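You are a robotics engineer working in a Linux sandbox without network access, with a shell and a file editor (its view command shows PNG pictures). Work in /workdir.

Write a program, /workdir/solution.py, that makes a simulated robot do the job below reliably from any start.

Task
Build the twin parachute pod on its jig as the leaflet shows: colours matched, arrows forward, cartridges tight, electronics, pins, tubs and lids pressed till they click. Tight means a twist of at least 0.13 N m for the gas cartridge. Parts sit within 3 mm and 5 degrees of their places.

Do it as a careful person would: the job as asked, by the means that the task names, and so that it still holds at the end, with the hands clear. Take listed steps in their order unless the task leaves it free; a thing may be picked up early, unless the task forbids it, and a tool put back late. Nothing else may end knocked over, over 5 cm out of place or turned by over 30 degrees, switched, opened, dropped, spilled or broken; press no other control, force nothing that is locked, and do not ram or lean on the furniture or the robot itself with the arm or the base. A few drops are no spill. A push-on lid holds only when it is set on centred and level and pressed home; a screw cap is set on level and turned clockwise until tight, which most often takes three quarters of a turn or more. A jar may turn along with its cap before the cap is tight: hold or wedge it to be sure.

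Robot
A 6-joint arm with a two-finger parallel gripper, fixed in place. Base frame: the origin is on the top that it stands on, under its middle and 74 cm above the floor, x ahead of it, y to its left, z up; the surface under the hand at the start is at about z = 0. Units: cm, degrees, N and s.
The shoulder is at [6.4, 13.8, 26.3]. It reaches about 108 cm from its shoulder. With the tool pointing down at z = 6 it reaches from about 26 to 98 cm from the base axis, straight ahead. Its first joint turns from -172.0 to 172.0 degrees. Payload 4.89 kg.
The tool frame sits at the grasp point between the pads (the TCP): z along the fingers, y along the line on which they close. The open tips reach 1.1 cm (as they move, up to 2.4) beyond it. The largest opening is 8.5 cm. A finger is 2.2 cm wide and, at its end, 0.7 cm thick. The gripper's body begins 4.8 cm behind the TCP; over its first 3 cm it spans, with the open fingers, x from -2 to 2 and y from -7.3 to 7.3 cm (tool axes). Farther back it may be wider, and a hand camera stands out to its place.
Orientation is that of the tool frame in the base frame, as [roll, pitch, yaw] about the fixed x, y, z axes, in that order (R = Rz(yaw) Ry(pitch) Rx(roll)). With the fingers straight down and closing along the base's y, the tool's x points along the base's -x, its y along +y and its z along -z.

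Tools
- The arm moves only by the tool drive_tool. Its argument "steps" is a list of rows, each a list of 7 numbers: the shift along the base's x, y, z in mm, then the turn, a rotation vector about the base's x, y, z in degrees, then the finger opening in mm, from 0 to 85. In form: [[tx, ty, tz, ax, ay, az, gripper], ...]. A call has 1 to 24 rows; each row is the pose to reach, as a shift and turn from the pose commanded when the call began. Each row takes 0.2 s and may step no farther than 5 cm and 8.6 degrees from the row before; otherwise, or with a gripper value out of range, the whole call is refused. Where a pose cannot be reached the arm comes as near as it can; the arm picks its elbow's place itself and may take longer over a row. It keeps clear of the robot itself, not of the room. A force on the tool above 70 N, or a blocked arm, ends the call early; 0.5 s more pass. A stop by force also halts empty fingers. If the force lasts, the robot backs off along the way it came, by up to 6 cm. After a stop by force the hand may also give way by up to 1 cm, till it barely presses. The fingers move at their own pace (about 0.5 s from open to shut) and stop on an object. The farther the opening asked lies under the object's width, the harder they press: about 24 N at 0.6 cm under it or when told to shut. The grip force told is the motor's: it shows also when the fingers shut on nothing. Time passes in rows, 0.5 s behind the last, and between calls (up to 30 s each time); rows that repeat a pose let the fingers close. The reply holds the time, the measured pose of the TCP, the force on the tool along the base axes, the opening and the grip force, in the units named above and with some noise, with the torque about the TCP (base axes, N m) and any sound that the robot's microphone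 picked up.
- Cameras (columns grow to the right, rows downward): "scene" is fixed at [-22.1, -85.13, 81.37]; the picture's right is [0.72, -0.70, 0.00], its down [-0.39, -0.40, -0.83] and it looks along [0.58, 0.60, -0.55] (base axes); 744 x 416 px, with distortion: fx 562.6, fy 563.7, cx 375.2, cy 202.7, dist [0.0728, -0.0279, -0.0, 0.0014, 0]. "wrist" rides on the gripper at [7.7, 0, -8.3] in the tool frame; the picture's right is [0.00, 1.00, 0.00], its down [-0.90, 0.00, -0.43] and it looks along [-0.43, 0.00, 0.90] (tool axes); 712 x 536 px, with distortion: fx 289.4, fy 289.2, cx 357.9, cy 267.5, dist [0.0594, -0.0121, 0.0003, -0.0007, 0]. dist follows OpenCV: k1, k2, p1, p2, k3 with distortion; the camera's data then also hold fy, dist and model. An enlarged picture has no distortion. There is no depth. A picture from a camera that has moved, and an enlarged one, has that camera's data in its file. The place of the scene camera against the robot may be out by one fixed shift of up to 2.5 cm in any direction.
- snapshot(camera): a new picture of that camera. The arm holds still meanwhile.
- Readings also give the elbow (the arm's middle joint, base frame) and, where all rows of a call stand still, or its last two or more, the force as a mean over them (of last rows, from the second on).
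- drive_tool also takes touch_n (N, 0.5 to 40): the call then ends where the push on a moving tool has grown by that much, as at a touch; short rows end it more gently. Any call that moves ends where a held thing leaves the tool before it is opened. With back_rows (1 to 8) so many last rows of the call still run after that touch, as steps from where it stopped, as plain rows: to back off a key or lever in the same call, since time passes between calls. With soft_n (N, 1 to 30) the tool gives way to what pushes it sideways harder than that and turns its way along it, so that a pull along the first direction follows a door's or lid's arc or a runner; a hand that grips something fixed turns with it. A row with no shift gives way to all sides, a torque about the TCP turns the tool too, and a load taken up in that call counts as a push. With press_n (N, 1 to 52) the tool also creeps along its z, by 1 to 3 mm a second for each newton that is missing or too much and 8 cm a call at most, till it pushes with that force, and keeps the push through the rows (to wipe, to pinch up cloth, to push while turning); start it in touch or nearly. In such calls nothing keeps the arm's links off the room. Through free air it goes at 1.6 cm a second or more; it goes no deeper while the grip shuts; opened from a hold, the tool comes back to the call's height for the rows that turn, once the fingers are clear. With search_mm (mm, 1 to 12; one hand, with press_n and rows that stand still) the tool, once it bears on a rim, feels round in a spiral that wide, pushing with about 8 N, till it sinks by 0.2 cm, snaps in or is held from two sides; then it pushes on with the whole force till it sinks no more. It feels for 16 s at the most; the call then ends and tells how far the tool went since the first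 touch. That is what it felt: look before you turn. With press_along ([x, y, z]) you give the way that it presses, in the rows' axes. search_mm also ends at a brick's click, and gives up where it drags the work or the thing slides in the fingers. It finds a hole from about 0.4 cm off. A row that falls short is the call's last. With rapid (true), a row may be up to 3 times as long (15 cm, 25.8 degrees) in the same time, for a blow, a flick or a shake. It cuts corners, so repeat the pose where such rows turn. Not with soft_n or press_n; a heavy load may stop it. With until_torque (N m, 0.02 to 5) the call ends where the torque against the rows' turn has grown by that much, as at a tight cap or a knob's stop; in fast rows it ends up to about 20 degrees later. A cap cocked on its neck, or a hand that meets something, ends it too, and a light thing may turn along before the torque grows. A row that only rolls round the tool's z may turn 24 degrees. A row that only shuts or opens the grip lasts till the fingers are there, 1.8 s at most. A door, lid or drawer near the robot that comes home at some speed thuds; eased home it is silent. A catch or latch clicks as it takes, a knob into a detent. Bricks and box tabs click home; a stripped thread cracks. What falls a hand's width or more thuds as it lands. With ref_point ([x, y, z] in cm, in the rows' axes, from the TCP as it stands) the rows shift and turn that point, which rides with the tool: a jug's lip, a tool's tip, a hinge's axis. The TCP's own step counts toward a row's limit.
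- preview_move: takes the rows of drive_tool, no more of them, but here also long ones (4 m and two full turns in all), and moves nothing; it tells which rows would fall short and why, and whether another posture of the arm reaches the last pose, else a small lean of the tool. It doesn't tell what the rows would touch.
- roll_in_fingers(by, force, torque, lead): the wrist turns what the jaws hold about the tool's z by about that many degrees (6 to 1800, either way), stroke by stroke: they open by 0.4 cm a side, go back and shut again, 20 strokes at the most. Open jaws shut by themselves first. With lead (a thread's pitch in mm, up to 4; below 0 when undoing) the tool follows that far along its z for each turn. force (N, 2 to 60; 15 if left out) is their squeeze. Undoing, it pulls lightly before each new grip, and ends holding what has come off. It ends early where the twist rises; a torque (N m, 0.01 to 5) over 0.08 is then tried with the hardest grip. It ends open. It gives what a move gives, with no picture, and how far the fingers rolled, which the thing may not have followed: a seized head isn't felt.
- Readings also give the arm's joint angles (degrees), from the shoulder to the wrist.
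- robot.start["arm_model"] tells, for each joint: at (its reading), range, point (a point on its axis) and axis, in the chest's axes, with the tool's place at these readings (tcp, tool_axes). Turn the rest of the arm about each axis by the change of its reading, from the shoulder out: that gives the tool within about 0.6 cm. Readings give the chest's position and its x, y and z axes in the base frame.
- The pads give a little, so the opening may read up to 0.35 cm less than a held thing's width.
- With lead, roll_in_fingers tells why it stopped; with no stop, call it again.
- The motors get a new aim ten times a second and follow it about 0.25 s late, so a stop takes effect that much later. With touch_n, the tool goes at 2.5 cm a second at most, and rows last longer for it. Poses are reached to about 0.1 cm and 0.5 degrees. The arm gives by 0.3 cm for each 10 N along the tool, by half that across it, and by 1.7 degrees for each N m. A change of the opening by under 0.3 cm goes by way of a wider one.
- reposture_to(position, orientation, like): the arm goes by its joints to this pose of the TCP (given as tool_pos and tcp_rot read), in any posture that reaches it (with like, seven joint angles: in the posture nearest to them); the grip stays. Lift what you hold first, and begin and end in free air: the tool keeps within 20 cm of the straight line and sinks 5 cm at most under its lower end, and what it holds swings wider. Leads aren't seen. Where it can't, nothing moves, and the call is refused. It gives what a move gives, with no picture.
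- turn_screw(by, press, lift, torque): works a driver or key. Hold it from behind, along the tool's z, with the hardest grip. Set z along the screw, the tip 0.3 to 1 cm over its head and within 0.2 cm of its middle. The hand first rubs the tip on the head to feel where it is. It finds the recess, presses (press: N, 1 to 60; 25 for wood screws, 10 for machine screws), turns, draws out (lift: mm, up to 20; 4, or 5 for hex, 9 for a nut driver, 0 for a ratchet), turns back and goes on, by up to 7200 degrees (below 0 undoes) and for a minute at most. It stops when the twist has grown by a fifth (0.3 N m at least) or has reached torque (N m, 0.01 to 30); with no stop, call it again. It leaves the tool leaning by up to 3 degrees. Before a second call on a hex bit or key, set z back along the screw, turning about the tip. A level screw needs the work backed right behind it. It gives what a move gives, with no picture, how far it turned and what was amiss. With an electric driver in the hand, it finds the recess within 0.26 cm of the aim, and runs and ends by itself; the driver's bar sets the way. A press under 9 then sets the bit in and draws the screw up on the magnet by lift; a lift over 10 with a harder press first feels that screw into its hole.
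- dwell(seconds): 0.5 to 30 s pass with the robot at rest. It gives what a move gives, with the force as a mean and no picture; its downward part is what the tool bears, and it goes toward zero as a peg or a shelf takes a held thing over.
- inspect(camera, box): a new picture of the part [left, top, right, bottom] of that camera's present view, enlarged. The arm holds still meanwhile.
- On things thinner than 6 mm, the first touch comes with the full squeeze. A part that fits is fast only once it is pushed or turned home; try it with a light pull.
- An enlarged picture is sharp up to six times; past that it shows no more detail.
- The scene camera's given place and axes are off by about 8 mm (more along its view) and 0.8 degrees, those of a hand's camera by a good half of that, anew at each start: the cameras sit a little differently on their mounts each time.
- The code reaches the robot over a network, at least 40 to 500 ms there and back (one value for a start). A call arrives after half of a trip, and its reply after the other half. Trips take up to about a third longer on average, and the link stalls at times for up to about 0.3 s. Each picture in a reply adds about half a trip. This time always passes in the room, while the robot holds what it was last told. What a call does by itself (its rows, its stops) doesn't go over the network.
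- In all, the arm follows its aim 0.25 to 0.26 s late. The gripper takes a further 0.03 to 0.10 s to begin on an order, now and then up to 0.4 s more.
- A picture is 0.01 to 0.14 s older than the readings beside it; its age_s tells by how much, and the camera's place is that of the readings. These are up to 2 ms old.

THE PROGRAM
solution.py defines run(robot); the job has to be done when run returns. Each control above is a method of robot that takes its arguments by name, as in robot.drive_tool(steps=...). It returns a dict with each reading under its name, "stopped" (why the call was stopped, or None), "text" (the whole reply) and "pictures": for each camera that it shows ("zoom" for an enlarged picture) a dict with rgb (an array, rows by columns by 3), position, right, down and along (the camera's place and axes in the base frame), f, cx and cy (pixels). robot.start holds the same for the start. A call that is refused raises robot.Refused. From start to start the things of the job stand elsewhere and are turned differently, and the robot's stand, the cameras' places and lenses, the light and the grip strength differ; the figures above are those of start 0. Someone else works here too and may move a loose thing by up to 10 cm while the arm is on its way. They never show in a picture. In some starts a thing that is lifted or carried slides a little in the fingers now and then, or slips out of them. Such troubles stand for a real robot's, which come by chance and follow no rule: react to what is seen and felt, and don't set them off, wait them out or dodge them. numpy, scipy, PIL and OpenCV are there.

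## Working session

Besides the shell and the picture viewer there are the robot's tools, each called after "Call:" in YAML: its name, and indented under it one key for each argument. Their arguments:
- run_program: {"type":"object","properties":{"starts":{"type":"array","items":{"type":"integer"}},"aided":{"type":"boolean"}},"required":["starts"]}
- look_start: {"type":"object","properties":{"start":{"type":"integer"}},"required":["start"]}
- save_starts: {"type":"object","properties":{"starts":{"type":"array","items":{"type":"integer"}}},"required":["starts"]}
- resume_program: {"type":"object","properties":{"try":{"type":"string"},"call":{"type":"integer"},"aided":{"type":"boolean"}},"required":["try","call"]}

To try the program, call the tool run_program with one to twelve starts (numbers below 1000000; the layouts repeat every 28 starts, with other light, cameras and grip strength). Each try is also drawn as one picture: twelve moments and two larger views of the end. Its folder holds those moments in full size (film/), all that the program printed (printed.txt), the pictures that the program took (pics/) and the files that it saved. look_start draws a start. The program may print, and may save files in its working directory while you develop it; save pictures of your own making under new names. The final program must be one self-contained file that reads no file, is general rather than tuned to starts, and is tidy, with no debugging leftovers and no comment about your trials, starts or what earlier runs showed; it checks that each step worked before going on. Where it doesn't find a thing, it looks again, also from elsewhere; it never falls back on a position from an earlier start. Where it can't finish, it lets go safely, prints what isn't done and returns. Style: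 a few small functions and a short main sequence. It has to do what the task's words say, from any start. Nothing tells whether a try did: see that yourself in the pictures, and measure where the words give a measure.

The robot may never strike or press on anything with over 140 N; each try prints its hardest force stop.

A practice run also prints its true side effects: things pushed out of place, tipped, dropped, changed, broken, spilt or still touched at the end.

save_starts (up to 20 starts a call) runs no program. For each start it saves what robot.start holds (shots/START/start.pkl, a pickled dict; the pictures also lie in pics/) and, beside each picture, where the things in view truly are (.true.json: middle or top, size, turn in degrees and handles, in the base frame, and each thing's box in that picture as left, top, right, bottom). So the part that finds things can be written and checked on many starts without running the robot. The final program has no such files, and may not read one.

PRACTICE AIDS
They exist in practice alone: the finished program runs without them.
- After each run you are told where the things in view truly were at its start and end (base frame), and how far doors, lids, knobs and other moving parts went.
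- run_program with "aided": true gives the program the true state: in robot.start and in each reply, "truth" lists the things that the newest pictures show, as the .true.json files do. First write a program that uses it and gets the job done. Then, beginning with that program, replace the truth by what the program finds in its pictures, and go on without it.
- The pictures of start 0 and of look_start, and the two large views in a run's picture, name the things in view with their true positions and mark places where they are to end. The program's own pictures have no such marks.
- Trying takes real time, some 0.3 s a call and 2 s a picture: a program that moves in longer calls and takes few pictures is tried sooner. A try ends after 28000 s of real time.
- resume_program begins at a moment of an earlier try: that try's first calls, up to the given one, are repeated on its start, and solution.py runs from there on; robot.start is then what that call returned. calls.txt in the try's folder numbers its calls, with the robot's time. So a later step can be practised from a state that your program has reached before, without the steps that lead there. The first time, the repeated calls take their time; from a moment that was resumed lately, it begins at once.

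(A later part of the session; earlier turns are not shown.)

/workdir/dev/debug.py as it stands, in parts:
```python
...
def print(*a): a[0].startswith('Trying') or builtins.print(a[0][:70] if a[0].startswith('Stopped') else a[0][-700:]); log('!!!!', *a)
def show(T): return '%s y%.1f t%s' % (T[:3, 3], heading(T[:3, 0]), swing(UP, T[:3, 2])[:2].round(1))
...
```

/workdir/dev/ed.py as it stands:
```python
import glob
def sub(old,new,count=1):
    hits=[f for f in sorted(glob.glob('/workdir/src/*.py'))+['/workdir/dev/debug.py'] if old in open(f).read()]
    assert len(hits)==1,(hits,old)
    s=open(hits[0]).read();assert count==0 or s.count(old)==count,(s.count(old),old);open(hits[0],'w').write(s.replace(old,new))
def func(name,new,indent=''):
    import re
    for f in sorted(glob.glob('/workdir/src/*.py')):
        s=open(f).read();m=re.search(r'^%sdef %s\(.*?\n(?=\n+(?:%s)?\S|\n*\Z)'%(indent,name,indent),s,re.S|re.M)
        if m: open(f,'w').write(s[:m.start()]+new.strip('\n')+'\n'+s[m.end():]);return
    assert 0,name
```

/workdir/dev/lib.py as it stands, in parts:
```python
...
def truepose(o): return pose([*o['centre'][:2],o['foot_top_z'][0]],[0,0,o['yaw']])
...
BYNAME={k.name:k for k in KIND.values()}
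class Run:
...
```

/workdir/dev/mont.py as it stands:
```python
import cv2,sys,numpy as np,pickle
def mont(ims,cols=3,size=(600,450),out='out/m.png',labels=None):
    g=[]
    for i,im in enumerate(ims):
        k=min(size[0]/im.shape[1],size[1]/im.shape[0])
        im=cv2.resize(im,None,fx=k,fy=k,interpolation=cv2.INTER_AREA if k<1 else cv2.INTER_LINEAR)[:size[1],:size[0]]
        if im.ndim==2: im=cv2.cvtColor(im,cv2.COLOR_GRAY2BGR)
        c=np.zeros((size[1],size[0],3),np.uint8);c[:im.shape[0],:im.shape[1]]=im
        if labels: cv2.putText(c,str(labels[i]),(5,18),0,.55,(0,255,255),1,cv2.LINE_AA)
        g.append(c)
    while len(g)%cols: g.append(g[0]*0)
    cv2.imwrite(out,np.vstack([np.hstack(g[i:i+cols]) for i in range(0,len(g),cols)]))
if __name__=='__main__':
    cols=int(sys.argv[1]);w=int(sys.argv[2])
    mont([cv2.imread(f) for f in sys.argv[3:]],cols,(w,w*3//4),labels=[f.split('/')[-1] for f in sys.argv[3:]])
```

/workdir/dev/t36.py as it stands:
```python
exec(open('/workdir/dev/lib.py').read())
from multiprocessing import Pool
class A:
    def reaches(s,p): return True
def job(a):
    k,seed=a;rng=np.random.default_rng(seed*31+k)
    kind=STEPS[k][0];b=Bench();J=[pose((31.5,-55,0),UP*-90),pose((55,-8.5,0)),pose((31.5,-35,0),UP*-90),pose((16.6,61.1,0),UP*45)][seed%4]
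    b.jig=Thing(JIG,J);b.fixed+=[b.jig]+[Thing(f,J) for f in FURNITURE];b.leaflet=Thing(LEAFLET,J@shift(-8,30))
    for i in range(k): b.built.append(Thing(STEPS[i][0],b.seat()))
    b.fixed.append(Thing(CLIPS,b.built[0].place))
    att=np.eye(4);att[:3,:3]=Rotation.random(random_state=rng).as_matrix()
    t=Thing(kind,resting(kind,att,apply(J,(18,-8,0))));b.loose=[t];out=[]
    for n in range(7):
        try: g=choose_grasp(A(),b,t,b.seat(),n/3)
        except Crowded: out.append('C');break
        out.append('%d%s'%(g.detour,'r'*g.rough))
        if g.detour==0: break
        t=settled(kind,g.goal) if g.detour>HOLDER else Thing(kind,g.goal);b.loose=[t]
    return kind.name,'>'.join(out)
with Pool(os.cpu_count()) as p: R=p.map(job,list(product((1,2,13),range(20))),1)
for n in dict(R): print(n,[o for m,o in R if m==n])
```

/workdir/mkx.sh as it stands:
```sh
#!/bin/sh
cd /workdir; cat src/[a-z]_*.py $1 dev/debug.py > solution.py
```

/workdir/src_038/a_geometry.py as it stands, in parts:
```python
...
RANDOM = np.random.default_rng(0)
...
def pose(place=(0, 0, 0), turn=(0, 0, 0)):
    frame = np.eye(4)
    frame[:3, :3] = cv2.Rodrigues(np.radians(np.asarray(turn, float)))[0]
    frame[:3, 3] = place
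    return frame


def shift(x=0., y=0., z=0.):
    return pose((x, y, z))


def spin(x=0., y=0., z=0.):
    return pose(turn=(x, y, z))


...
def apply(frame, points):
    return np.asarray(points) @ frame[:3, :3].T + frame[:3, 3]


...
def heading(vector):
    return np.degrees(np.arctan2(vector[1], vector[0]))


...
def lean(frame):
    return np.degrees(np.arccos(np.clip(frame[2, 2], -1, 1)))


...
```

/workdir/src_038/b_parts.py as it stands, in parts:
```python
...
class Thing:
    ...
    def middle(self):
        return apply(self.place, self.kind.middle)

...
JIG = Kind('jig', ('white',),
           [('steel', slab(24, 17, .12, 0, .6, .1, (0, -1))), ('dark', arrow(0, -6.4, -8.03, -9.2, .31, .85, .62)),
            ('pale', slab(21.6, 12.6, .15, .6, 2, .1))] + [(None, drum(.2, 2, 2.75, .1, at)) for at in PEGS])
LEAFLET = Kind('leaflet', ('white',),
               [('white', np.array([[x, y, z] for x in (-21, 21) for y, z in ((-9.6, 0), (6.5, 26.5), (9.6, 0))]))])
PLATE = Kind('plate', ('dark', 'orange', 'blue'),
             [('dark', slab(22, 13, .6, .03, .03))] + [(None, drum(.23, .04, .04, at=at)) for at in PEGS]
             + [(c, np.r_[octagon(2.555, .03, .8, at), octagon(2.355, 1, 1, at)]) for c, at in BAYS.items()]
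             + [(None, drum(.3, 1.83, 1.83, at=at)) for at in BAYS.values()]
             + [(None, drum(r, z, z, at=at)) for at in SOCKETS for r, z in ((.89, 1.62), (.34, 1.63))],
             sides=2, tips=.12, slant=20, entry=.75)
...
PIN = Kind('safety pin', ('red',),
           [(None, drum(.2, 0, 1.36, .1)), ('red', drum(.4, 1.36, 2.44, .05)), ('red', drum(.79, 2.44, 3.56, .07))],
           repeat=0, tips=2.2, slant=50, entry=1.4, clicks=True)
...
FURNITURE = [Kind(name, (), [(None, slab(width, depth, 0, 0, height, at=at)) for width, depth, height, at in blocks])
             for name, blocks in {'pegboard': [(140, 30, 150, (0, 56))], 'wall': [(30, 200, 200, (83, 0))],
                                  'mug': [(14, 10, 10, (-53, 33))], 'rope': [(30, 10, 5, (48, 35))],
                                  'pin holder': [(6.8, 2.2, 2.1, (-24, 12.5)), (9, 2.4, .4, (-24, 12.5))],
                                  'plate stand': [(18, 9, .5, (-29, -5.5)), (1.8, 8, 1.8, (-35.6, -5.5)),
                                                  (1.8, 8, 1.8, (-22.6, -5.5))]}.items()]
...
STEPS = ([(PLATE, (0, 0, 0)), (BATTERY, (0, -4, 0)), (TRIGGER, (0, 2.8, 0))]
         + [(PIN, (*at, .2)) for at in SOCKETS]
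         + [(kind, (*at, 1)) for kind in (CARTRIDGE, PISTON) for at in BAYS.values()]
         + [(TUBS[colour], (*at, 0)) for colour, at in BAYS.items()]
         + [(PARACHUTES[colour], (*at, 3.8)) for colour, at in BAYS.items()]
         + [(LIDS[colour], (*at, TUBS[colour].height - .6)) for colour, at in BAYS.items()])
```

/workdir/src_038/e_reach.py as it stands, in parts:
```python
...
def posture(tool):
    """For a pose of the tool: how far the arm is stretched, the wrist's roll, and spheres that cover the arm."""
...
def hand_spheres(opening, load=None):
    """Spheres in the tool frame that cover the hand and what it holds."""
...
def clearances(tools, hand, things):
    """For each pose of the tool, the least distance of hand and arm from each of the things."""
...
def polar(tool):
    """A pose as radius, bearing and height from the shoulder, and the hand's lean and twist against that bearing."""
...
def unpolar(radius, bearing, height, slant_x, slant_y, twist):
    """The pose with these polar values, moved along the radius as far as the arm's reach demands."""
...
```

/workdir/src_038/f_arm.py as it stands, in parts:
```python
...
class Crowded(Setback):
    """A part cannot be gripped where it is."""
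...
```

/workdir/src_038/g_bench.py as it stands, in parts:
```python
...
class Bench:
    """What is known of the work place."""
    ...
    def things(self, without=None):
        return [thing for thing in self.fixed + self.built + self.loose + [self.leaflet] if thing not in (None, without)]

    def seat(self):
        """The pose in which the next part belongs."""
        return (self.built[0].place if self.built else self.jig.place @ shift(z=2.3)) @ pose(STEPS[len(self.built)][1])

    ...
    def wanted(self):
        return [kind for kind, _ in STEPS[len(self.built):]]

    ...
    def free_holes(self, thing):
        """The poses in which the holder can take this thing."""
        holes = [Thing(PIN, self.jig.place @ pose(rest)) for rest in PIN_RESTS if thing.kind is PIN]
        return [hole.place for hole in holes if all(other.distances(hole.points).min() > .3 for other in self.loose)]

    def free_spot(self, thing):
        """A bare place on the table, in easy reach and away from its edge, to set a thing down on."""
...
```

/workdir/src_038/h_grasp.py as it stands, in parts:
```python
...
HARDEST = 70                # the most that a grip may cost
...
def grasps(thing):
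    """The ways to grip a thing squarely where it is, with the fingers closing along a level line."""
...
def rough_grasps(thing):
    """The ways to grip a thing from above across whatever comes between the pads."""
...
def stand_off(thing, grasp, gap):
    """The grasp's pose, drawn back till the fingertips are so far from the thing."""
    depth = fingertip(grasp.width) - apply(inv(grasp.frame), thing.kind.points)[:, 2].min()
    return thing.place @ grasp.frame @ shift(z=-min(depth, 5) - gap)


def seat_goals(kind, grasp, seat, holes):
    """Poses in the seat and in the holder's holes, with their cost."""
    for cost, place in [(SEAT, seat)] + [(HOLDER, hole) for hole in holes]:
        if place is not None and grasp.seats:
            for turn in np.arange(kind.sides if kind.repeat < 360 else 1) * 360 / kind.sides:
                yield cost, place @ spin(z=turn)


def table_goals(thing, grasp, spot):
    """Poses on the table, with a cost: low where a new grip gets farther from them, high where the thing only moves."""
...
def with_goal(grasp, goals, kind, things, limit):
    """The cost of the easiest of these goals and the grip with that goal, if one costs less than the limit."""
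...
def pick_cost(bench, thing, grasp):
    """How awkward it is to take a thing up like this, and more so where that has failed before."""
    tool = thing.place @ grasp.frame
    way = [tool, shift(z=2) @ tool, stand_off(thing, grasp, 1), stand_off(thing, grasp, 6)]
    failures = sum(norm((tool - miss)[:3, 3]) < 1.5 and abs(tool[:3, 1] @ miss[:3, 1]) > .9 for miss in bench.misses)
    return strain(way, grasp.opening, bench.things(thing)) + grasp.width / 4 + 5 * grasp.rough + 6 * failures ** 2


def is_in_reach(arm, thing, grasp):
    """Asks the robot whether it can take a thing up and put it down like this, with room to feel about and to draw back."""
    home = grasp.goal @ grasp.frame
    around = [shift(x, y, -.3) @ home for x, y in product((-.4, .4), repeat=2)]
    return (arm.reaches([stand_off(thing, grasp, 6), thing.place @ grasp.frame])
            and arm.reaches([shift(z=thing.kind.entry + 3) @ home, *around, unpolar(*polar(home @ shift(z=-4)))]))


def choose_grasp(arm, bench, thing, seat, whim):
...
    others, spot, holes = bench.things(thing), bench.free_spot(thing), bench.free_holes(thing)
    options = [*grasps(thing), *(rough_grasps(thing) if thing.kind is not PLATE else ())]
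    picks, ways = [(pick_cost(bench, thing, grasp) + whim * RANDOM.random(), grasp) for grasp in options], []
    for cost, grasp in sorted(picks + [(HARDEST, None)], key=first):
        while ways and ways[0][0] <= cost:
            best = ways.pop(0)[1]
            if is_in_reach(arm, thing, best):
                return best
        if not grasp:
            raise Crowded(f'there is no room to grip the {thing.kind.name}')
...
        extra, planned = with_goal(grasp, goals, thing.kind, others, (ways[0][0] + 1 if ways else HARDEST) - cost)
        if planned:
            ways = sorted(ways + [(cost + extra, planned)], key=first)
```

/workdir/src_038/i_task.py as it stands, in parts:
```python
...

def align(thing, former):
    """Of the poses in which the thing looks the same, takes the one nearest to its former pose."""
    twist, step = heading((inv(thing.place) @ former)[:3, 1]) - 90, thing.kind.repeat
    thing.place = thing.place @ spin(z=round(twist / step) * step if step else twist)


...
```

```bash
cd /workdir && cat dev/faults.py; ./mkx.sh dev/faults.py
```

```text
# ================= fault injection (development only)
_follow = Arm.follow; FAULT = dict(done=set(range(0)), rng=None, p=.6)
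def follow(self, poses, **o):
    import inspect
    if FAULT['rng'] is None: FAULT['rng'] = np.random.default_rng(int(abs(self.robot.start['pictures']['wrist']['f']) * 1000))
    rng = FAULT['rng']; caller = inspect.stack()[1]
    if self.load and self.opening == 0 and caller.function == 'travel':
        step = len(caller.frame.f_locals['bench'].built)
        if step not in FAULT['done']:
            FAULT['done'].add(step)
            if rng.random() < FAULT['p'] * (.4 if step == 0 else 1):
                k = int(len(poses) * rng.random() ** .7); poses = (poses + poses[-1:] * 3)[:k + 3]
                if len(poses) > 24: self.drive(poses[:-8]); poses = poses[-8:]
                rows = self.rows(poses)
                for r in rows[-3:]: r[6] = min(85, self.width * 10 + 6)
                log('INJECT', self.load.kind.name)
                self.robot.drive_tool(steps=rows)
                self.grip(0)
    _follow(self, poses, **o)
Arm.follow = follow
```

Call:
run_program:
  starts: [34,40,43,48]
  aided: true

```text
start 34: the program ran to its end; ended at 2025 s after 1062 calls; force stops 0; side effects: none; picture: runs/040_start34/film.png
truly, at the start (base frame, cm): carrier plate middle [12.4, -45.0, 1.1], turned -81.0 degrees; white piston middle [9.0, -86.0, 1.4], turned 43.0 degrees; orange packed parachute middle [26.7, -78.5, 2.7], turned 45.0 degrees; white piston middle [12.4, -95.9, 1.4], turned -73.0 degrees; blue packed parachute middle [38.8, -79.8, 1.9], turned 47.0 degrees; green trigger unit middle [45.1, -44.6, 1.0], turned -84.0 degrees; yellow backup battery middle [36.0, -21.7, 0.9], turned -163.0 degrees; gas cartridge middle [26.4, -92.3, 1.2], turned 15.0 degrees; gas cartridge middle [47.0, -82.4, 1.2], turned -158.0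 degrees; orange tub middle [48.4, -74.2, 5.0], turned -137.0 degrees; blue tub middle [26.7, -99.0, 4.2], turned -88.0 degrees; orange lid middle [2.1, -69.0, 0.8], turned -132.0 degrees; blue lid middle [12.5, -64.6, 0.8], turned 110.0 degrees; red safety pin middle [43.1, -53.5, 1.8], turned 63.0 degrees; red safety pin middle [22.1, -27.6, 2.3], turned -83.0 degrees
truly, at the end (base frame, cm): carrier plate middle [31.5, -55.0, 3.1], turned -90.0 degrees; green trigger unit middle [34.3, -55.0, 3.3], turned -90.0 degrees; yellow backup battery middle [27.5, -55.0, 3.2], turned -90.0 degrees; orange tub middle [34.0, -48.5, 7.3], turned 135.0 degrees; blue tub middle [34.0, -61.5, 6.5], turned -45.0 degrees; orange lid middle [34.0, -48.5, 12.5], turned -89.0 degrees; blue lid middle [34.0, -61.5, 10.9], turned -90.0 degrees; red safety pin middle [27.3, -48.0, 4.3], turned 174.0 degrees; red safety pin middle [27.3, -62.0, 4.3], turned -82.0 degrees; leaflet middle [63.2, -46.9, 13.3], turned -93.0 degrees
The pod is built.

start 40: the program ran to its end; ended at 2256 s after 1118 calls; force stops 0; side effects: none; picture: runs/040_start40/film.png
truly, at the start (base frame, cm): carrier plate middle [19.0, -42.1, 2.4], turned 54.0 degrees; white piston middle [16.8, -89.5, 1.4], turned -175.0 degrees; orange packed parachute middle [36.1, -70.9, 2.7], turned -135.0 degrees; white piston middle [18.5, -79.4, 1.4], turned 67.0 degrees; blue packed parachute middle [33.7, -89.7, 1.9], turned -43.0 degrees; green trigger unit middle [37.0, -28.3, 1.0], turned 172.0 degrees; yellow backup battery middle [37.4, -35.5, 0.9], turned -131.0 degrees; gas cartridge middle [44.4, -59.2, 1.2], turned 106.0 degrees; gas cartridge middle [45.8, -76.6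, 1.2], turned -132.0 degrees; orange tub middle [56.2, -77.2, 5.0], turned 17.0 degrees; blue tub middle [50.7, -91.3, 4.2], turned -88.0 degrees; orange lid middle [10.3, -61.8, 0.8], turned -101.0 degrees; blue lid middle [30.6, -81.2, 0.8], turned -85.0 degrees; red safety pin middle [24.4, -25.1, 2.3], turned -177.0 degrees; red safety pin middle [40.7, -20.2, 1.8], turned -88.0 degrees
truly, at the end (base frame, cm): carrier plate middle [31.5, -55.0, 3.1], turned -90.0 degrees; green trigger unit middle [34.3, -55.0, 3.3], turned -90.0 degrees; yellow backup battery middle [27.5, -55.0, 3.2], turned -90.0 degrees; orange tub middle [34.0, -48.5, 7.3], turned 0.0 degrees; blue tub middle [34.0, -61.5, 6.5], turned -90.0 degrees; orange lid middle [34.0, -48.5, 12.5], turned -89.0 degrees; blue lid middle [34.0, -61.5, 10.9], turned -89.0 degrees; red safety pin middle [27.3, -62.0, 4.3], turned 168.0 degrees; red safety pin middle [27.3, -48.0, 4.3], turned -40.0 degrees; leaflet middle [63.8, -45.4, 13.3], turned -90.0 degrees
The pod is built.

start 43: the program ran to its end; ended at 2316 s after 1126 calls; force stops 0; side effects: none; picture: runs/040_start43/film.png
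truly, at the start (base frame, cm): carrier plate middle [31.3, -24.6, 2.4], turned 36.0 degrees; white piston middle [73.7, -38.4, 1.4], turned 21.0 degrees; orange packed parachute middle [45.3, -42.3, 2.7], turned 149.0 degrees; white piston middle [52.2, -65.2, 1.4], turned -48.0 degrees; blue packed parachute middle [66.2, -24.3, 1.9], turned 161.0 degrees; green trigger unit middle [52.7, -10.1, 1.0], turned -93.0 degrees; yellow backup battery middle [34.4, -5.3, 0.9], turned 49.0 degrees; gas cartridge middle [43.3, -50.4, 1.2], turned -143.0 degrees; gas cartridge middle [66.5, -62.3, 1.2], turned -139.0 degrees; orange tub middle [59.9, -39.1, 5.0], turned -50.0 degrees; blue tub middle [79.7, -29.6, 4.2], turned -141.0 degrees; orange lid middle [70.7, -55.5, 0.8], turned 158.0 degrees; blue lid middle [90.4, -43.2, 0.8], turned 11.0 degrees; leaflet middle [65.2, 1.2, 13.3], turned -45.0 degrees
truly, at the end (base frame, cm): carrier plate middle [47.0, -23.7, 3.1], turned -45.0 degrees; green trigger unit middle [49.0, -21.7, 3.3], turned -45.0 degrees; yellow backup battery middle [44.1, -26.5, 3.2], turned -45.0 degrees; orange tub middle [44.1, -17.3, 7.3], turned -45.0 degrees; blue tub middle [53.3, -26.5, 6.5], turned -135.0 degrees; orange lid middle [44.1, -17.3, 12.5], turned -44.0 degrees; blue lid middle [53.3, -26.5, 10.9], turned -45.0 degrees; red safety pin middle [39.1, -21.7, 4.3], turned 117.0 degrees; red safety pin middle [49.0, -31.6, 4.3], turned 35.0 degrees; leaflet middle [65.2, 1.2, 13.3], turned -45.0 degrees
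The pod is built.

start 48: the program ran to its end; ended at 1991 s after 1077 calls; force stops 0; side effects: none; picture: runs/040_start48/film.png
truly, at the start (base frame, cm): carrier plate middle [15.7, -43.5, 2.4], turned 152.0 degrees; white piston middle [46.5, -64.2, 1.4], turned -145.0 degrees; orange packed parachute middle [61.6, -67.0, 2.7], turned -99.0 degrees; white piston middle [56.0, -78.1, 1.4], turned 152.0 degrees; blue packed parachute middle [25.9, -70.7, 1.9], turned 90.0 degrees; green trigger unit middle [45.2, -37.4, 1.0], turned -32.0 degrees; yellow backup battery middle [36.6, -32.9, 0.9], turned -137.0 degrees; gas cartridge middle [54.8, -61.1, 1.2], turned 100.0 degrees; gas cartridge middle [60.5, -43.1, 1.2], turned -102.0 degrees; orange tub middle [71.1, -53.1, 5.0], turned 92.0 degrees; blue tub middle [48.7, -44.6, 4.2], turned -67.0 degrees; orange lid middle [15.8, -60.5, 0.8], turned 72.0 degrees; blue lid middle [44.2, -80.5, 0.8], turned 66.0 degrees; red safety pin middle [8.8, -27.1, 2.3], turned 47.0 degrees; red safety pin middle [23.5, -32.5, 1.8], turned 0.0 degrees; leaflet middle [49.4, -19.0, 13.3], turned -44.0 degrees
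truly, at the end (base frame, cm): carrier plate middle [32.9, -44.9, 3.1], turned -45.0 degrees; green trigger unit middle [34.8, -42.9, 3.3], turned -45.0 degrees; yellow backup battery middle [30.0, -47.7, 3.2], turned -45.0 degrees; orange tub middle [30.0, -38.5, 7.3], turned -44.0 degrees; blue tub middle [39.2, -47.7, 6.5], turned -90.0 degrees; orange lid middle [30.0, -38.5, 12.5], turned -44.0 degrees; blue lid middle [39.2, -47.7, 10.9], turned -45.0 degrees; red safety pin middle [24.9, -42.9, 4.3], turned 17.0 degrees; red safety pin middle [34.9, -52.8, 4.3], turned 58.0 degrees; leaflet middle [49.4, -19.0, 13.3], turned -44.0 degrees
The pod is built.
```

```bash
cd /workdir; ./fd '040*'
```

```text
040_start34 | 82 battery: I ex.60/0 | 179 pin: I ex.61/180 sd*4 slid sd ex.73/78 | 432 cartridge: sd I ex.62/0 | 491 cartridge: sd | 542 piston: I ex.61/0 | 603 piston: I ex.67/0 | 663 otub: I ex.56/90 sd | 773 oparachute: I ex.71/90 sd | 877 olid: I ex.35/150 sd ex.80/0 | 993 blid: I ex.68/19 ok
040_start40 | 80 battery: I ex.73/90 sd | 193 pin: I ex.71/92 | 283 cartridge: I ex.08/0(e15,156) ex.08/0(e15,154) | 356 cartridge: SURVEY ex.59/90 sd | 442 piston: I ex.69/0 | 500 piston: I ex.73/0 | 556 otub: I ex.48/90 sd lost ex.62/90 | 674 oparachute: I ex.79/180(e0,0) | 753 olid: I ex.62/180 ex.64/180 sd ex.68/180 ex.69/180 sd ex.66/180 sd ex.87/0 | 1054 blid: I ex.82/0 ok
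040_start43 | 83 battery: I ex.72/90 sd | 205 pin: I ex.31/91(e1,99) sd ex.34/91(e1,91) sd | 380 cartridge: I ex.31/90 sd*2 | 496 cartridge: ex.76/0 | 554 piston: I ex.70/0 | 614 piston: I ex.69/0 | 677 otub: I ex.12/73(e2,35) ex.35/73 | 781 oparachute: I ex.79/180(e0,0) | 867 olid: I ex.14/16(e12,97) ex.23/180(e1,162) SURVEY ex.40/180 sd*2 ex.87/0 | 1060 blid: I ex.88/0 ok
040_start48 | 84 battery: I ex.74/13 | 188 pin: I ex.01/91(e16,86) ex.01/91(e15,121) ex.01/91(e29,102) | 276 pin: SURVEY ex.76/91 sd slid sd lost ex.61/86 sd | 438 cartridge: I ex.74/180 REACH sd*2 | 592 piston: I ex.78/0 | 651 piston: I ex.82/0 | 710 otub: I ex.07/48(e13,3) ex.46/48 | 803 oparachute: ex.82/0 I ex.82/0 | 919 olid: I ex.37/29 sd pop | 1006 blid: I ex.87/0 ok
```

```bash
cd /workdir && W=175 ./lg 040_start34 215 410 'choose|load|!!!' | sed 's/ERR.*yaw//; s/safety //'; W=175 ./lg 040_start40 790 1030 'choose|recog|!!!' | sed 's/ERR.*yaw//; s/orange //'
```

```text
 216 361 choose_grasp <pin .61 [41.57 -52.41 3.58] y22.0 t[-52.2 170.6]  99.0 tilt 180> -> <grasp w1.6 tilt 140 final 22> v52 cpu 5.3
 221 382 choose_grasp <pin .61 [41.75 -52.31 3.75] y22.0 t[91.1 -153.4]  99.0 tilt 180> -> <grasp w1.6 tilt 150 final 22> v53 cpu 6.1
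 232 410 load v56 slid [.02 .06 0.] [-.08 -0. -.04] <pin .82 [41.68 -52.42 5.65] y22.0 t[-178. 25.5]  100.0 tilt 180> w 1.57
 236 419 load v57 slid [-0. -0. .01] [.01 -0. 0.] <pin .84 [44.69 -43.54 5.87] y120.0 t[95.3 55.2]  -154.0 tilt 110> w 1.57
 248 431 choose_grasp <pin .00 [44.65 -43.51 .79] y120.0 t[77.9 45.]  -154.0 tilt 110> -> <grasp w1.6 tilt 80 final 20> v57 cpu 1.0
 260 450 load v60 slid [-.02 .06 .01] [0. 0. -.03] <pin .82 [44.37 -43.38 2.82] y118.1 t[81. 43.3]  -153.0 tilt 92> w 1.6
 263 454 load v61 slid [.01 -0. -.01] [-0. -0. .03] <pin .82 [44.57 -47.5 4.81] y-15.4 t[77.9 44.9]  -150.0 tilt 90> w 1.6
 275 467 choose_grasp <pin .00 [44.64 -47.51 .79] y-60.0 t[77.9 45.]  -150.0 tilt 90> -> <grasp w1.6 tilt 80 final 20> v61 cpu 1.0
 286 484 load v64 slid [-.75 .07 -.11] [-.04 -.4 .23] <pin .77 [45.93 -49.4 2.78] y122.1 t[80.4 45.1]  -151.0 tilt 91> w 1.57
 289 488 load v65 slid [.03 -0. -.03] [.01 0. -.05] <pin .83 [44.5 -45.61 4.65] y-60.0 t[77.8 44.6]  -150.0 tilt 89> w 1.57
 301 502 choose_grasp <pin .00 [44.64 -45.51 .79] y-60.0 t[77.9 45.]  -150.0 tilt 89> -> <grasp w1.6 tilt 100 final 20> v65 cpu 1.1
 311 518 load v68 slid [-.04 .09 -.15] [.13 -0. .73] <pin .81 [44.84 -45.42 2.99] y120.0 t[81.1 45.5]  -152.0 tilt 92> w 1.56
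 314 522 load v69 slid [.03 -0. -.03] [-.01 -0. -.08] <pin .80 [44.65 -45.41 4.79] y56.8 t[78.1 44.9]  -149.0 tilt 89> w 1.56
 326 535 choose_grasp <pin .00 [44.64 -45.51 .79] y-60.0 t[77.9 45.]  -149.0 tilt 89> -> <grasp w1.6 tilt 40 final 0> v69 cpu 1.0
 338 556 load v72 slid [.03 .08 .22] [1.87 7.92 -1.94] <pin .83 [44.91 -45.38 2.65] y121.1 t[80. 52.7]  -148.0 tilt 90> w 1.57
 341 564 load v73 slid [-.01 .01 .01] [.04 -0. -.05] <pin .95 [27.3 -48.03 6.23] y-75.2 t[-.1 .3]  -137.0 tilt 6> w 1.57
 341 564 !!!! Trying again: the pin has slid too far in the fingers.
 343 566 load v74 slid [-.01 0. .01] [-.02 0. .02] <pin .94 [27.31 -48.04 8.27] y-75.2 t[-.1 .3]  -137.0 tilt 6> w 1.57
 346 571 load v75 slid [-.01 0. .02] [-.04 -0. .05] <pin .95 [45.49 -45. 3.98] y-74.7 t[-.2 -.4]  -137.0 tilt 6> w 1.57
 354 584 choose_grasp <pin .00 [45.54 -45.05 0.] y-74.9 t[0. 0.]  -137.0 tilt 6> -> <grasp w1.6 tilt 0 final 0> v75 cpu 1.1
 379 624 choose_grasp <pin .73 [46.03 -46.11 .27] y81.8 t[-66.7 -39.5]  -146.0 tilt 78> -> <grasp w1.6 tilt 40 final 0> v82 cpu 1.1
 391 654 load v85 slid [.02 -0. .07] [.06 0. .05] <pin .98 [46.02 -45.95 2.17] y84.1 t[-66. -39.]  -146.0 tilt 78> w 1.55
 395 663 load v86 slid [.01 -.01 -.01] [.17 -0. .14] <pin .98 [27.33 -47.91 6.38] y60.2 t[.1 0.]  174.0 tilt 1> w 1.55
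 406 679 choose_grasp <pin .64 [22.06 -27.48 0.] y.1 t[0. 0.]  -83.0 tilt 0> -> <grasp w1.6 tilt 0 final 0> v87 cpu 1.0
 795 1573 choose_grasp <lid .62 [34.71 -76.01 1.71] y-12.2 t[-175.3 -29.2]  120.0 tilt 180> -> <grasp w6.0 tilt 130 final 18> v187 cpu 2.8
 798 1590 recognise [v188] -> <lid .81 [34.78 -75.9 1.9] y-39.5 t[-21.6 177.6]  120.0 tilt 180> mark .60 cpu .0
 800 1590 choose_grasp <lid .62 [34.78 -75.9 1.9] y-39.5 t[-21.6 177.6]  120.0 tilt 180> -> <grasp w6.0 tilt 130 final 18> v188 cpu 3.4
 803 1599 recognise [v189] -> <lid .82 [34.76 -75.93 1.91] y-69.7 t[-55.1 170.3]  120.0 tilt 180> mark .60 cpu .0
 805 1599 choose_grasp <lid .62 [34.76 -75.93 1.91] y-69.7 t[-55.1 170.3]  120.0 tilt 180> -> <grasp w6.0 tilt 140 final 18> v189 cpu 3.2
 808 1608 recognise [v190] -> <lid .89 [34.81 -75.91 1.77] y-90.5 t[88.8 -152.5]  120.0 tilt 180> mark .60 cpu .0
 810 1608 choose_grasp <lid .62 [34.81 -75.91 1.77] y-90.5 t[88.8 -152.5]  120.0 tilt 180> -> <grasp w6.0 tilt 130 final 18> v190 cpu 3.3
 814 1624 recognise [v191] -> <lid .78 [34.88 -75.87 1.8] y-73.6 t[117.7 -128.8]  120.0 tilt 180> mark .60 cpu .0
 836 1658 choose_grasp <lid .64 [34.71 -75.99 1.74] y-.0 t[-132.3 -120.7]  120.0 tilt 180> -> <grasp w6.0 tilt 140 final 18> v197 cpu 3.3
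 839 1675 recognise [v198] -> <lid .90 [34.82 -75.89 1.73] y-19.1 t[94. -149.3]  120.0 tilt 180> mark .60 cpu .1
 858 1710 choose_grasp <lid .00 [11.48 -62.1 2.99] y180.0 t[90. -0.]  1.0 tilt 89> -> <grasp w6.0 tilt 50 final 8> v201 cpu 1.2
 862 1724 recognise [v202] -> <lid .14 [9.97 -65.79 -.32] y7.5 t[0. -0.]  -25.0 tilt 180> mark .45 cpu .2
 884 1759 choose_grasp <lid .68 [9.82 -67.76 1.75] y-7.7 t[178.2 -21.9]  -25.0 tilt 180> -> <grasp w6.0 tilt 120 final 14> v208 cpu 6.1
 888 1785 recognise [v209] -> <lid .74 [9.77 -67.81 1.8] y-34.8 t[-45.5 -173.3]  -25.0 tilt 180> mark .60 cpu .1
 890 1785 choose_grasp <lid .68 [9.77 -67.81 1.8] y-34.8 t[-45.5 -173.3]  -25.0 tilt 180> -> <grasp w6.0 tilt 120 final 14> v209 cpu 6.2
 893 1798 recognise [v210] -> <lid .80 [9.77 -67.82 1.85] y-3.7 t[-3.3 -176.1]  -25.0 tilt 180> mark .60 cpu .0
 895 1798 choose_grasp <lid .68 [9.77 -67.82 1.85] y-3.7 t[-3.3 -176.1]  -25.0 tilt 180> -> <grasp w6.0 tilt 120 final 14> v210 cpu 6.4
 898 1811 recognise [v211] -> <lid .81 [9.78 -67.84 1.91] y24.0 t[58. -166.1]  -25.0 tilt 180> mark .60 cpu .0
 900 1811 choose_grasp <lid .68 [9.78 -67.84 1.91] y24.0 t[58. -166.1]  -25.0 tilt 180> -> <grasp w6.0 tilt 120 final 14> v211 cpu 6.0
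 903 1823 recognise [v212] -> <lid .82 [9.79 -67.85 1.89] y42.4 t[42.7 -171.5]  -25.0 tilt 180> mark .60 cpu .0
 924 1856 choose_grasp <lid .69 [9.83 -67.77 1.76] y-7.9 t[129.9 -123.9]  -25.0 tilt 180> -> <grasp w6.0 tilt 120 final 14> v218 cpu 6.3
 928 1881 recognise [v219] -> <lid .78 [9.79 -67.79 1.79] y-36.6 t[-62.5 -165.9]  -25.0 tilt 180> mark .60 cpu .0
 930 1881 choose_grasp <lid .69 [9.79 -67.79 1.79] y-36.6 t[-62.5 -165.9]  -25.0 tilt 180> -> <grasp w6.0 tilt 130 final 18> v219 cpu 5.8
 933 1893 recognise [v220] -> <lid .80 [9.78 -67.8 1.87] y-5.8 t[-24.2 -177.2]  -25.0 tilt 180> mark .60 cpu .0
 954 1929 choose_grasp <lid .00 [11.48 -62.1 2.99] y-.0 t[90. -0.]  .0 tilt 88> -> <grasp w6.0 tilt 50 final 8> v223 cpu 1.4
 958 1943 recognise [v224] -> <lid .14 [12.97 -66.06 .31] y-8.5 t[0. -0.]  62.0 tilt 180> mark .14 cpu .1
 980 1980 choose_grasp <lid .66 [12.62 -67.62 1.78] y-11.6 t[-173.1 -47.6]  62.0 tilt 180> -> <grasp w6.0 tilt 120 final 14> v230 cpu 6.1
 984 2006 recognise [v231] -> <lid .80 [12.56 -67.65 1.79] y-2.0 t[-51.2 -168.9]  62.0 tilt 180> mark .60 cpu .1
1005 2043 choose_grasp <lid .00 [11.48 -62.1 2.99] y-.0 t[90. -0.]  -161.0 tilt 66> -> <grasp w6.0 tilt 49 final 8> v234 cpu 1.3
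1009 2057 recognise [v235] -> <lid .60 [12.13 -60.52 -.07] y-162.8 t[-0. 0.]  -163.0 tilt 0> mark .92 cpu .1
```

```bash
cd /workdir && cat > dev/t37.py <<'E'
exec(open('/workdir/dev/lib.py').read())
R=Run('040_start34');J=[g for g in R.fits if g[1]=='jig'][-1][4][1];L=[g for g in R.fits if g[1]=='leaflet'][0][4][1]
b=Bench();b.jig=Thing(JIG,J);b.fixed+=[b.jig]+[Thing(f,J) for f in FURNITURE];b.leaflet=Thing(LEAFLET,L)
for i in range(3): b.built.append(Thing(STEPS[i][0],b.seat()))
tr=R.D['views'][65][5]
for n,T in tr.items():
    if n in BYNAME and BYNAME[n] in b.wanted()[2:]:
        for o in T: b.loose.append(Thing(BYNAME[n],truepose(o)))
t=Thing(PIN,pose((44.64,-47.51,.79),(77.9,45,0)));b.loose.append(t);spot=b.free_spot(t);print(spot,apply(inv(J),spot))
P=sorted([(pick_cost(b,t,g),g) for g in grasps(t)],key=first)
for c,g in P:
    tl=180-lean(g.frame)
    if tl<55 and c<80:
        print('%.1f tilt %d seats %s'%(c,tl,g.seats),['%.1f'%with_goal(g,G,PIN,b.things(t),200)[0] for G in (seat_goals(PIN,g,b.seat(),[]),seat_goals(PIN,g,None,b.free_holes(t)),[x for x in table_goals(t,g,spot) if x[0]==8])])
        tool=t.place@g.frame;way=[tool,stand_off(t,g,6)];gaps=clearances(way,hand_spheres(g.opening),b.things(t)).min(0);print('   ',[(x.kind.name,round(v,2)) for x,v in zip(b.things(t),gaps) if v<1.5],gaps[-1].round(2),[np.round(posture(w)[:2]) for w in way])
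E
python3 dev/t37.py
```

```text
[ 45.53 -47.05   0.  ] [-8. 14.  0.]
3.9 tilt 50 seats True ['4.1', '10.2', '12.0']
    [('leaflet', np.float64(1.27))] 0.47 [array([72., -2.]), array([77., -2.])]
14.4 tilt 50 seats True ['4.2', '10.3', '12.0']
    [] -0.04 [array([ 72., -15.]), array([ 76., -15.])]
```

```bash
cd /workdir && W=120 ./lg 040_start34 264 277 | sed 's/ERR.*yaw//; s/safety //'; cat >> dev/t37.py <<'E'
print('---')
class A:
    def reaches(s,p): print('ask',[(w[:3,3].round(0),round(posture(w)[0],1)) for w in (p[0],p[-1])]);return True
for tw in (0,5,90,185):
    t.place=pose((44.64,-47.51,.79),(77.9,45,0))@spin(z=tw)
    g=choose_grasp(A(),b,t,b.seat(),1);print(show(t.place),180-lean(g.frame),g.detour)
print([(x.kind.name,x.middle.round(0)) for x in b.loose if norm(x.middle-t.middle)<25]);print(show(L))
E
python3 dev/t37.py | sed -n '/---/,$p'; grep -E "cand|loose" runs/040_start34/log.txt | awk '$1<50' | sed 's/  */ /g' | awk '{s=$0; sub(/^[^<]*</,"",s); print s}' | head -18 | cut -c1-60
```

```text
 264 458 > drive {'touch_n': 2.5} [46.35, -50.36, 3.08] F [-.8, -.2, .3] w 1.6 
 265 460 > drive {'touch_n': 2} [46.25, -50.48, 2.61] F [-.4, -.6, .1] w 1.6 row 8: touch ro
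 266 462 > drive {'press_n': 2, 'soft_n': 1} [46.26, -50.49, 2.61] F [-.8, -.2, .3] w 1.6 
 267 464 > drive {'press_n': 1, 'soft_n': 1} [46.26, -50.49, 2.61] F [-.1, -.6, -.2] w 1.6 
 271 467 > previ {} None F None w None would fall short: row 6, 7, 8, 9, 10 (row 6: the arm would meet the robot's body;
 273 467 > previ {} None F None w None would fall short: row 6, 7, 8, 9 (row 6: the arm would meet the robot's body; sho
 275 467 choose_grasp <pin .00 [44.64 -47.51 .79] y-60.0 t[77.9 45.]  -150.0 tilt 90> -> 
 277 473 > drive {'touch_n': 6} [46.91, -51.47, 9.86] F [.8, -.3, -.6] w 8.52 
---
ask [(array([ 49., -55.,   8.]), np.float64(76.8)), (array([ 47., -51.,   3.]), np.float64(71.8))]
ask [(array([ 27., -46.,  11.]), np.float64(26.6)), (array([ 27., -43.,   9.]), np.float64(24.8))]
[ 44.64 -47.51   0.79] yaw 30.0 tilt [77.9 45. ] 50.0 0
ask [(array([ 48., -55.,   8.]), np.float64(76.6)), (array([ 47., -51.,   3.]), np.float64(71.7))]
ask [(array([ 26., -46.,  11.]), np.float64(23.2)), (array([ 25., -44.,   9.]), np.float64(20.5))]
[ 44.64 -47.51   0.79] yaw 30.0 tilt [77.9 45. ] 50.0 0
ask [(array([ 49., -55.,   8.]), np.float64(76.8)), (array([ 47., -51.,   3.]), np.float64(71.8))]
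ask [(array([ 27., -46.,  11.]), np.float64(26.6)), (array([ 27., -43.,   9.]), np.float64(24.8))]
[ 44.64 -47.51   0.79] yaw 30.1 tilt [77.9 45. ] 50.0 0
ask [(array([ 48., -55.,   8.]), np.float64(76.6)), (array([ 47., -51.,   3.]), np.float64(71.7))]
ask [(array([ 26., -46.,  11.]), np.float64(23.2)), (array([ 25., -44.,   9.]), np.float64(20.5))]
[ 44.64 -47.51   0.79] yaw -150.0 tilt [77.9 45. ] 50.0 0
[('safety pin', array([ 46., -49.,   1.]))]
[ 62.34 -46.9   -0.  ] yaw -93.3 tilt [0. 0.]
plate 0.66 [ 12.37 -44.97 0.26] y-81.1 t[-0.2 0.6] ERR [-0.0
blue lid 0.84 [ 12.42 -64.6 -0.06] y108.2 t[-0. 0.] ERR [-0.
orange parachute 0.82 [ 13.88 -38.31 0.03] y0.1 t[ 0. -0.] E
safety pin 0.74 [ 43.04 -53.56 0.09] y0.1 t[ 0. -0.] ERR [-0
orange lid 0.73 [ 2.06 -68.9 -0.07] y-130.0 t[-0. 0.] ERR [-
piston 0.71 [ 12.27 -96. -0.12] y13.8 t[0. 0.] ERR [-0.13 -0
blue tub 0.69 [ 26.69 -98.96 0.11] y3.6 t[0. 0.] ERR [-0. 0.
trigger unit 0.69 [ 45.01 -44.65 0.08] y-83.8 t[-0. 0.] ERR 
orange parachute 0.68 [ 26.6 -78.36 0.09] y0.3 t[0. 0.] ERR 
piston 0.65 [ 8.93 -85.89 0.13] y-7.3 t[-0. 0.] ERR [-0.07 0
safety pin 0.64 [ 22.06 -27.48 0. ] y0.1 t[0. 0.] ERR [-0.04
orange tub 0.62 [ 48.38 -74.21 0.19] y-3.2 t[0. 0.] ERR [-0.
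blue parachute 0.60 [ 38.78 -79.76 0.23] y2.2 t[0. 0.] ERR [
gas cartridge 0.58 [ 26.38 -92.42 -0.3 ] y31.2 t[-0. 0.] ERR
plate 0.19 [ 8.48 -7.74 -0.38] y89.9 t[-2.1 -1.2] ERR [-3.94
battery 0.52 [ 35.96 -21.64 -0.08] y17.0 t[0. 0.] ERR [-0.04
gas cartridge 0.46 [ 46.99 -82.42 0.1 ] y17.2 t[-0. -0.] ERR
blue parachute 0.38 [ 15.85 -50.95 -0.71] y-0.6 t[-0. -0.] E
```

```bash
cd /workdir && python3 - <<'E'
exec(open('/workdir/dev/ed.py').read())
func('is_in_reach','''
def reaches_goal(arm, kind, grasp):
    """Asks the robot whether it can put a part down like this, with room to feel about and to draw back."""
    home = grasp.goal @ grasp.frame
    around = [shift(x, y, -.3) @ home for x, y in product((-.4, .4), repeat=2)]
    return arm.reaches([shift(z=kind.entry + 3) @ home, *around, unpolar(*polar(home @ shift(z=-4)))])
''')
func('choose_grasp','''
def choose_grasp(arm, bench, thing, seat, whim):
    """The easiest grip that takes the thing to its seat, else to a free place. whim adds chance to the choice."""
    others, spot, holes, barred = bench.things(thing), bench.free_spot(thing), bench.free_holes(thing), []
    options = [*grasps(thing), *(rough_grasps(thing) if thing.kind is not PLATE else ())]
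    costs = [pick_cost(bench, thing, grasp) + whim * RANDOM.random() for grasp in options]
    ways = [(cost, cost, grasp) for cost, grasp in zip(costs, options) if cost < HARDEST]
    while ways:
        (_, cost, grasp), *ways = sorted(ways, key=first)
        if grasp.goal is not None:
            if not arm.reaches([stand_off(thing, grasp, 6), thing.place @ grasp.frame]):
                continue
            if reaches_goal(arm, thing.kind, grasp):
                return grasp
            barred.append(grasp.goal @ grasp.frame)
        goals = [*seat_goals(thing.kind, grasp, seat, holes), *table_goals(thing, grasp, spot)]
        goals = [(extra, goal) for extra, goal in goals if all(norm(goal @ grasp.frame - tool) > .5 for tool in barred)]
        extra, planned = with_goal(grasp, goals, thing.kind, others, HARDEST - cost)
        if planned:
            ways.append((cost + extra, cost, planned))
    raise Crowded(f'there is no room to grip the {thing.kind.name}')
''')
func('align','''
def align(thing, former, face_down=False):
    """Of the poses in which the thing looks the same, takes the one nearest to its former pose."""
    twist = heading((inv(thing.place) @ former)[:3, 1]) - 90
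    step = 0 if face_down and thing.kind.sides == 24 else thing.kind.repeat
    thing.place = thing.place @ spin(z=round(twist / step) * step if step else twist)
''')
sub("align(thing, former)\n","align(thing, former, lean(former) > 135)\n",2)
E
grep -n "align(" src/*.py; sed -i 's/product((1,2,13),range(20))/product((1,3,5,9,13),range(6))/' dev/t36.py; time OMP_NUM_THREADS=1 timeout 550 python3 dev/t36.py; cat dev/faults2.py; W=200 ./lg 040_start48 985 1006 'press|heard|seated|fit'; W=220 ./lg 040_start48 460 500 'reach|short'
```

```text
src/i_task.py:3:def align(thing, former, face_down=False):
src/i_task.py:22:        align(thing, former, lean(former) > 135)
src/i_task.py:30:            align(thing, former, lean(former) > 135)
src/i_task.py:103:    align(load, former)
src/i_task.py:251:        align(held, former)
battery ['8>0', '30r>8>0', '30r>8>0', '16>0', '14>8>0', '0']
safety pin ['14>0', '0', '0', '0', '18>0', '20>0']
gas cartridge ['14>8>0', '14>8>0', '16>0', '16>0', '14>8>0', '16>0']
orange tub ['0', '0', '14>0', '30>0', '8>0', '0']
orange lid ['18>8>0', '8>0', '16>0', '30>8>0', '30>8>0', '8>0']


# ================= forced fallback paths (development only)
_screw, _is_seated, _install, N = screw, is_seated, install, dict(screw=0, seat=0)
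def screw(arm):
    N['screw'] += 1
    if N['screw'] in (1, 4):
        arm.roll(500 if N['screw'] == 1 else 100)
        raise Setback('forced: not tight')
    _screw(arm)
def is_seated(arm, bench, thing):
    r = _is_seated(arm, bench, thing)
    if thing.kind is CARTRIDGE:
        N['seat'] += 1
        if N['seat'] == 1: return False
    return r
def install(arm, bench, kind):
    if kind is PISTON: raise Setback('end of test')
    _install(arm, bench, kind)
 997 1870 > drive {'press_n': 16, 'search_mm': 4} [30.02, -38.5, 14.3] F [.1, -.8, 4.1] w 5.91 went: [.02, .06, .01] ; row 6: it sank and bears again, or is held from two sides; the commanded pose is 
 998 1871 > drive {'press_n': 1, 'soft_n': 1} [30.02, -38.5, 14.31] F [.1, .9, -.1] w 5.91 
1000 1874 > drive {'press_n': 15, 'soft_n': 1} [30.04, -38.49, 14.2] F [-.1, 1.5, 16.1] w 5.91 heard: snap
1001 1876 > drive {'press_n': 1, 'soft_n': 1} [30.04, -38.44, 14.22] F [.3, -.8, -.8] w 5.91 heard: pop
1002 1877 > drive {} [30.04, -38.44, 14.21] F [-.1, -.5, .8] w 6.88 heard: snap
1006 1882 fit orange lid [v226] .98 moved [.01 .13 -.02] [.03 -.02 .65]
1006 1882 is_seated -> True v226 cpu .1
 480 827 > previ {} None F None w None would fall short: row 5, 6 (row 5: the arm would meet the robot's body; short by 1.4 cm and 69.0 degrees; no c
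 481 827 > previ {} None F None w None would fall short: row 6 (row 6: the arm would meet the robot's body; short by 7.7 cm and .0 degrees; another 
 489 854 > drive {'touch_n': 6} [39.41, -37.49, 5.88] F [-.8, -.6, .1] w 3.35 out of reach, approached as far as the arm can: row 3 (row 3: the arm would meet the robot's body; short by 1.
 490 855 !!!! Trying again: a pose was out of reach.
 493 858 > previ {} None F None w None would fall short: row 6 (row 6: the arm would meet the robot's body; short by 6.1 cm and .0 degrees; no clear
 494 858 > previ {} None F None w None would fall short: row 5, 6 (row 5: the arm would meet the robot's body; short by .5 cm and 2.0 degrees; no cl
real	1m43.279s
user	3m12.871s
sys	0m0.123s
```

```bash
cd /workdir && ./mkx.sh dev/faults.py; rm -rf src_041; cp -r src src_041; df -h . | tail -1
```

```text
/dev/vda        252G   13G   69G  16% /
```

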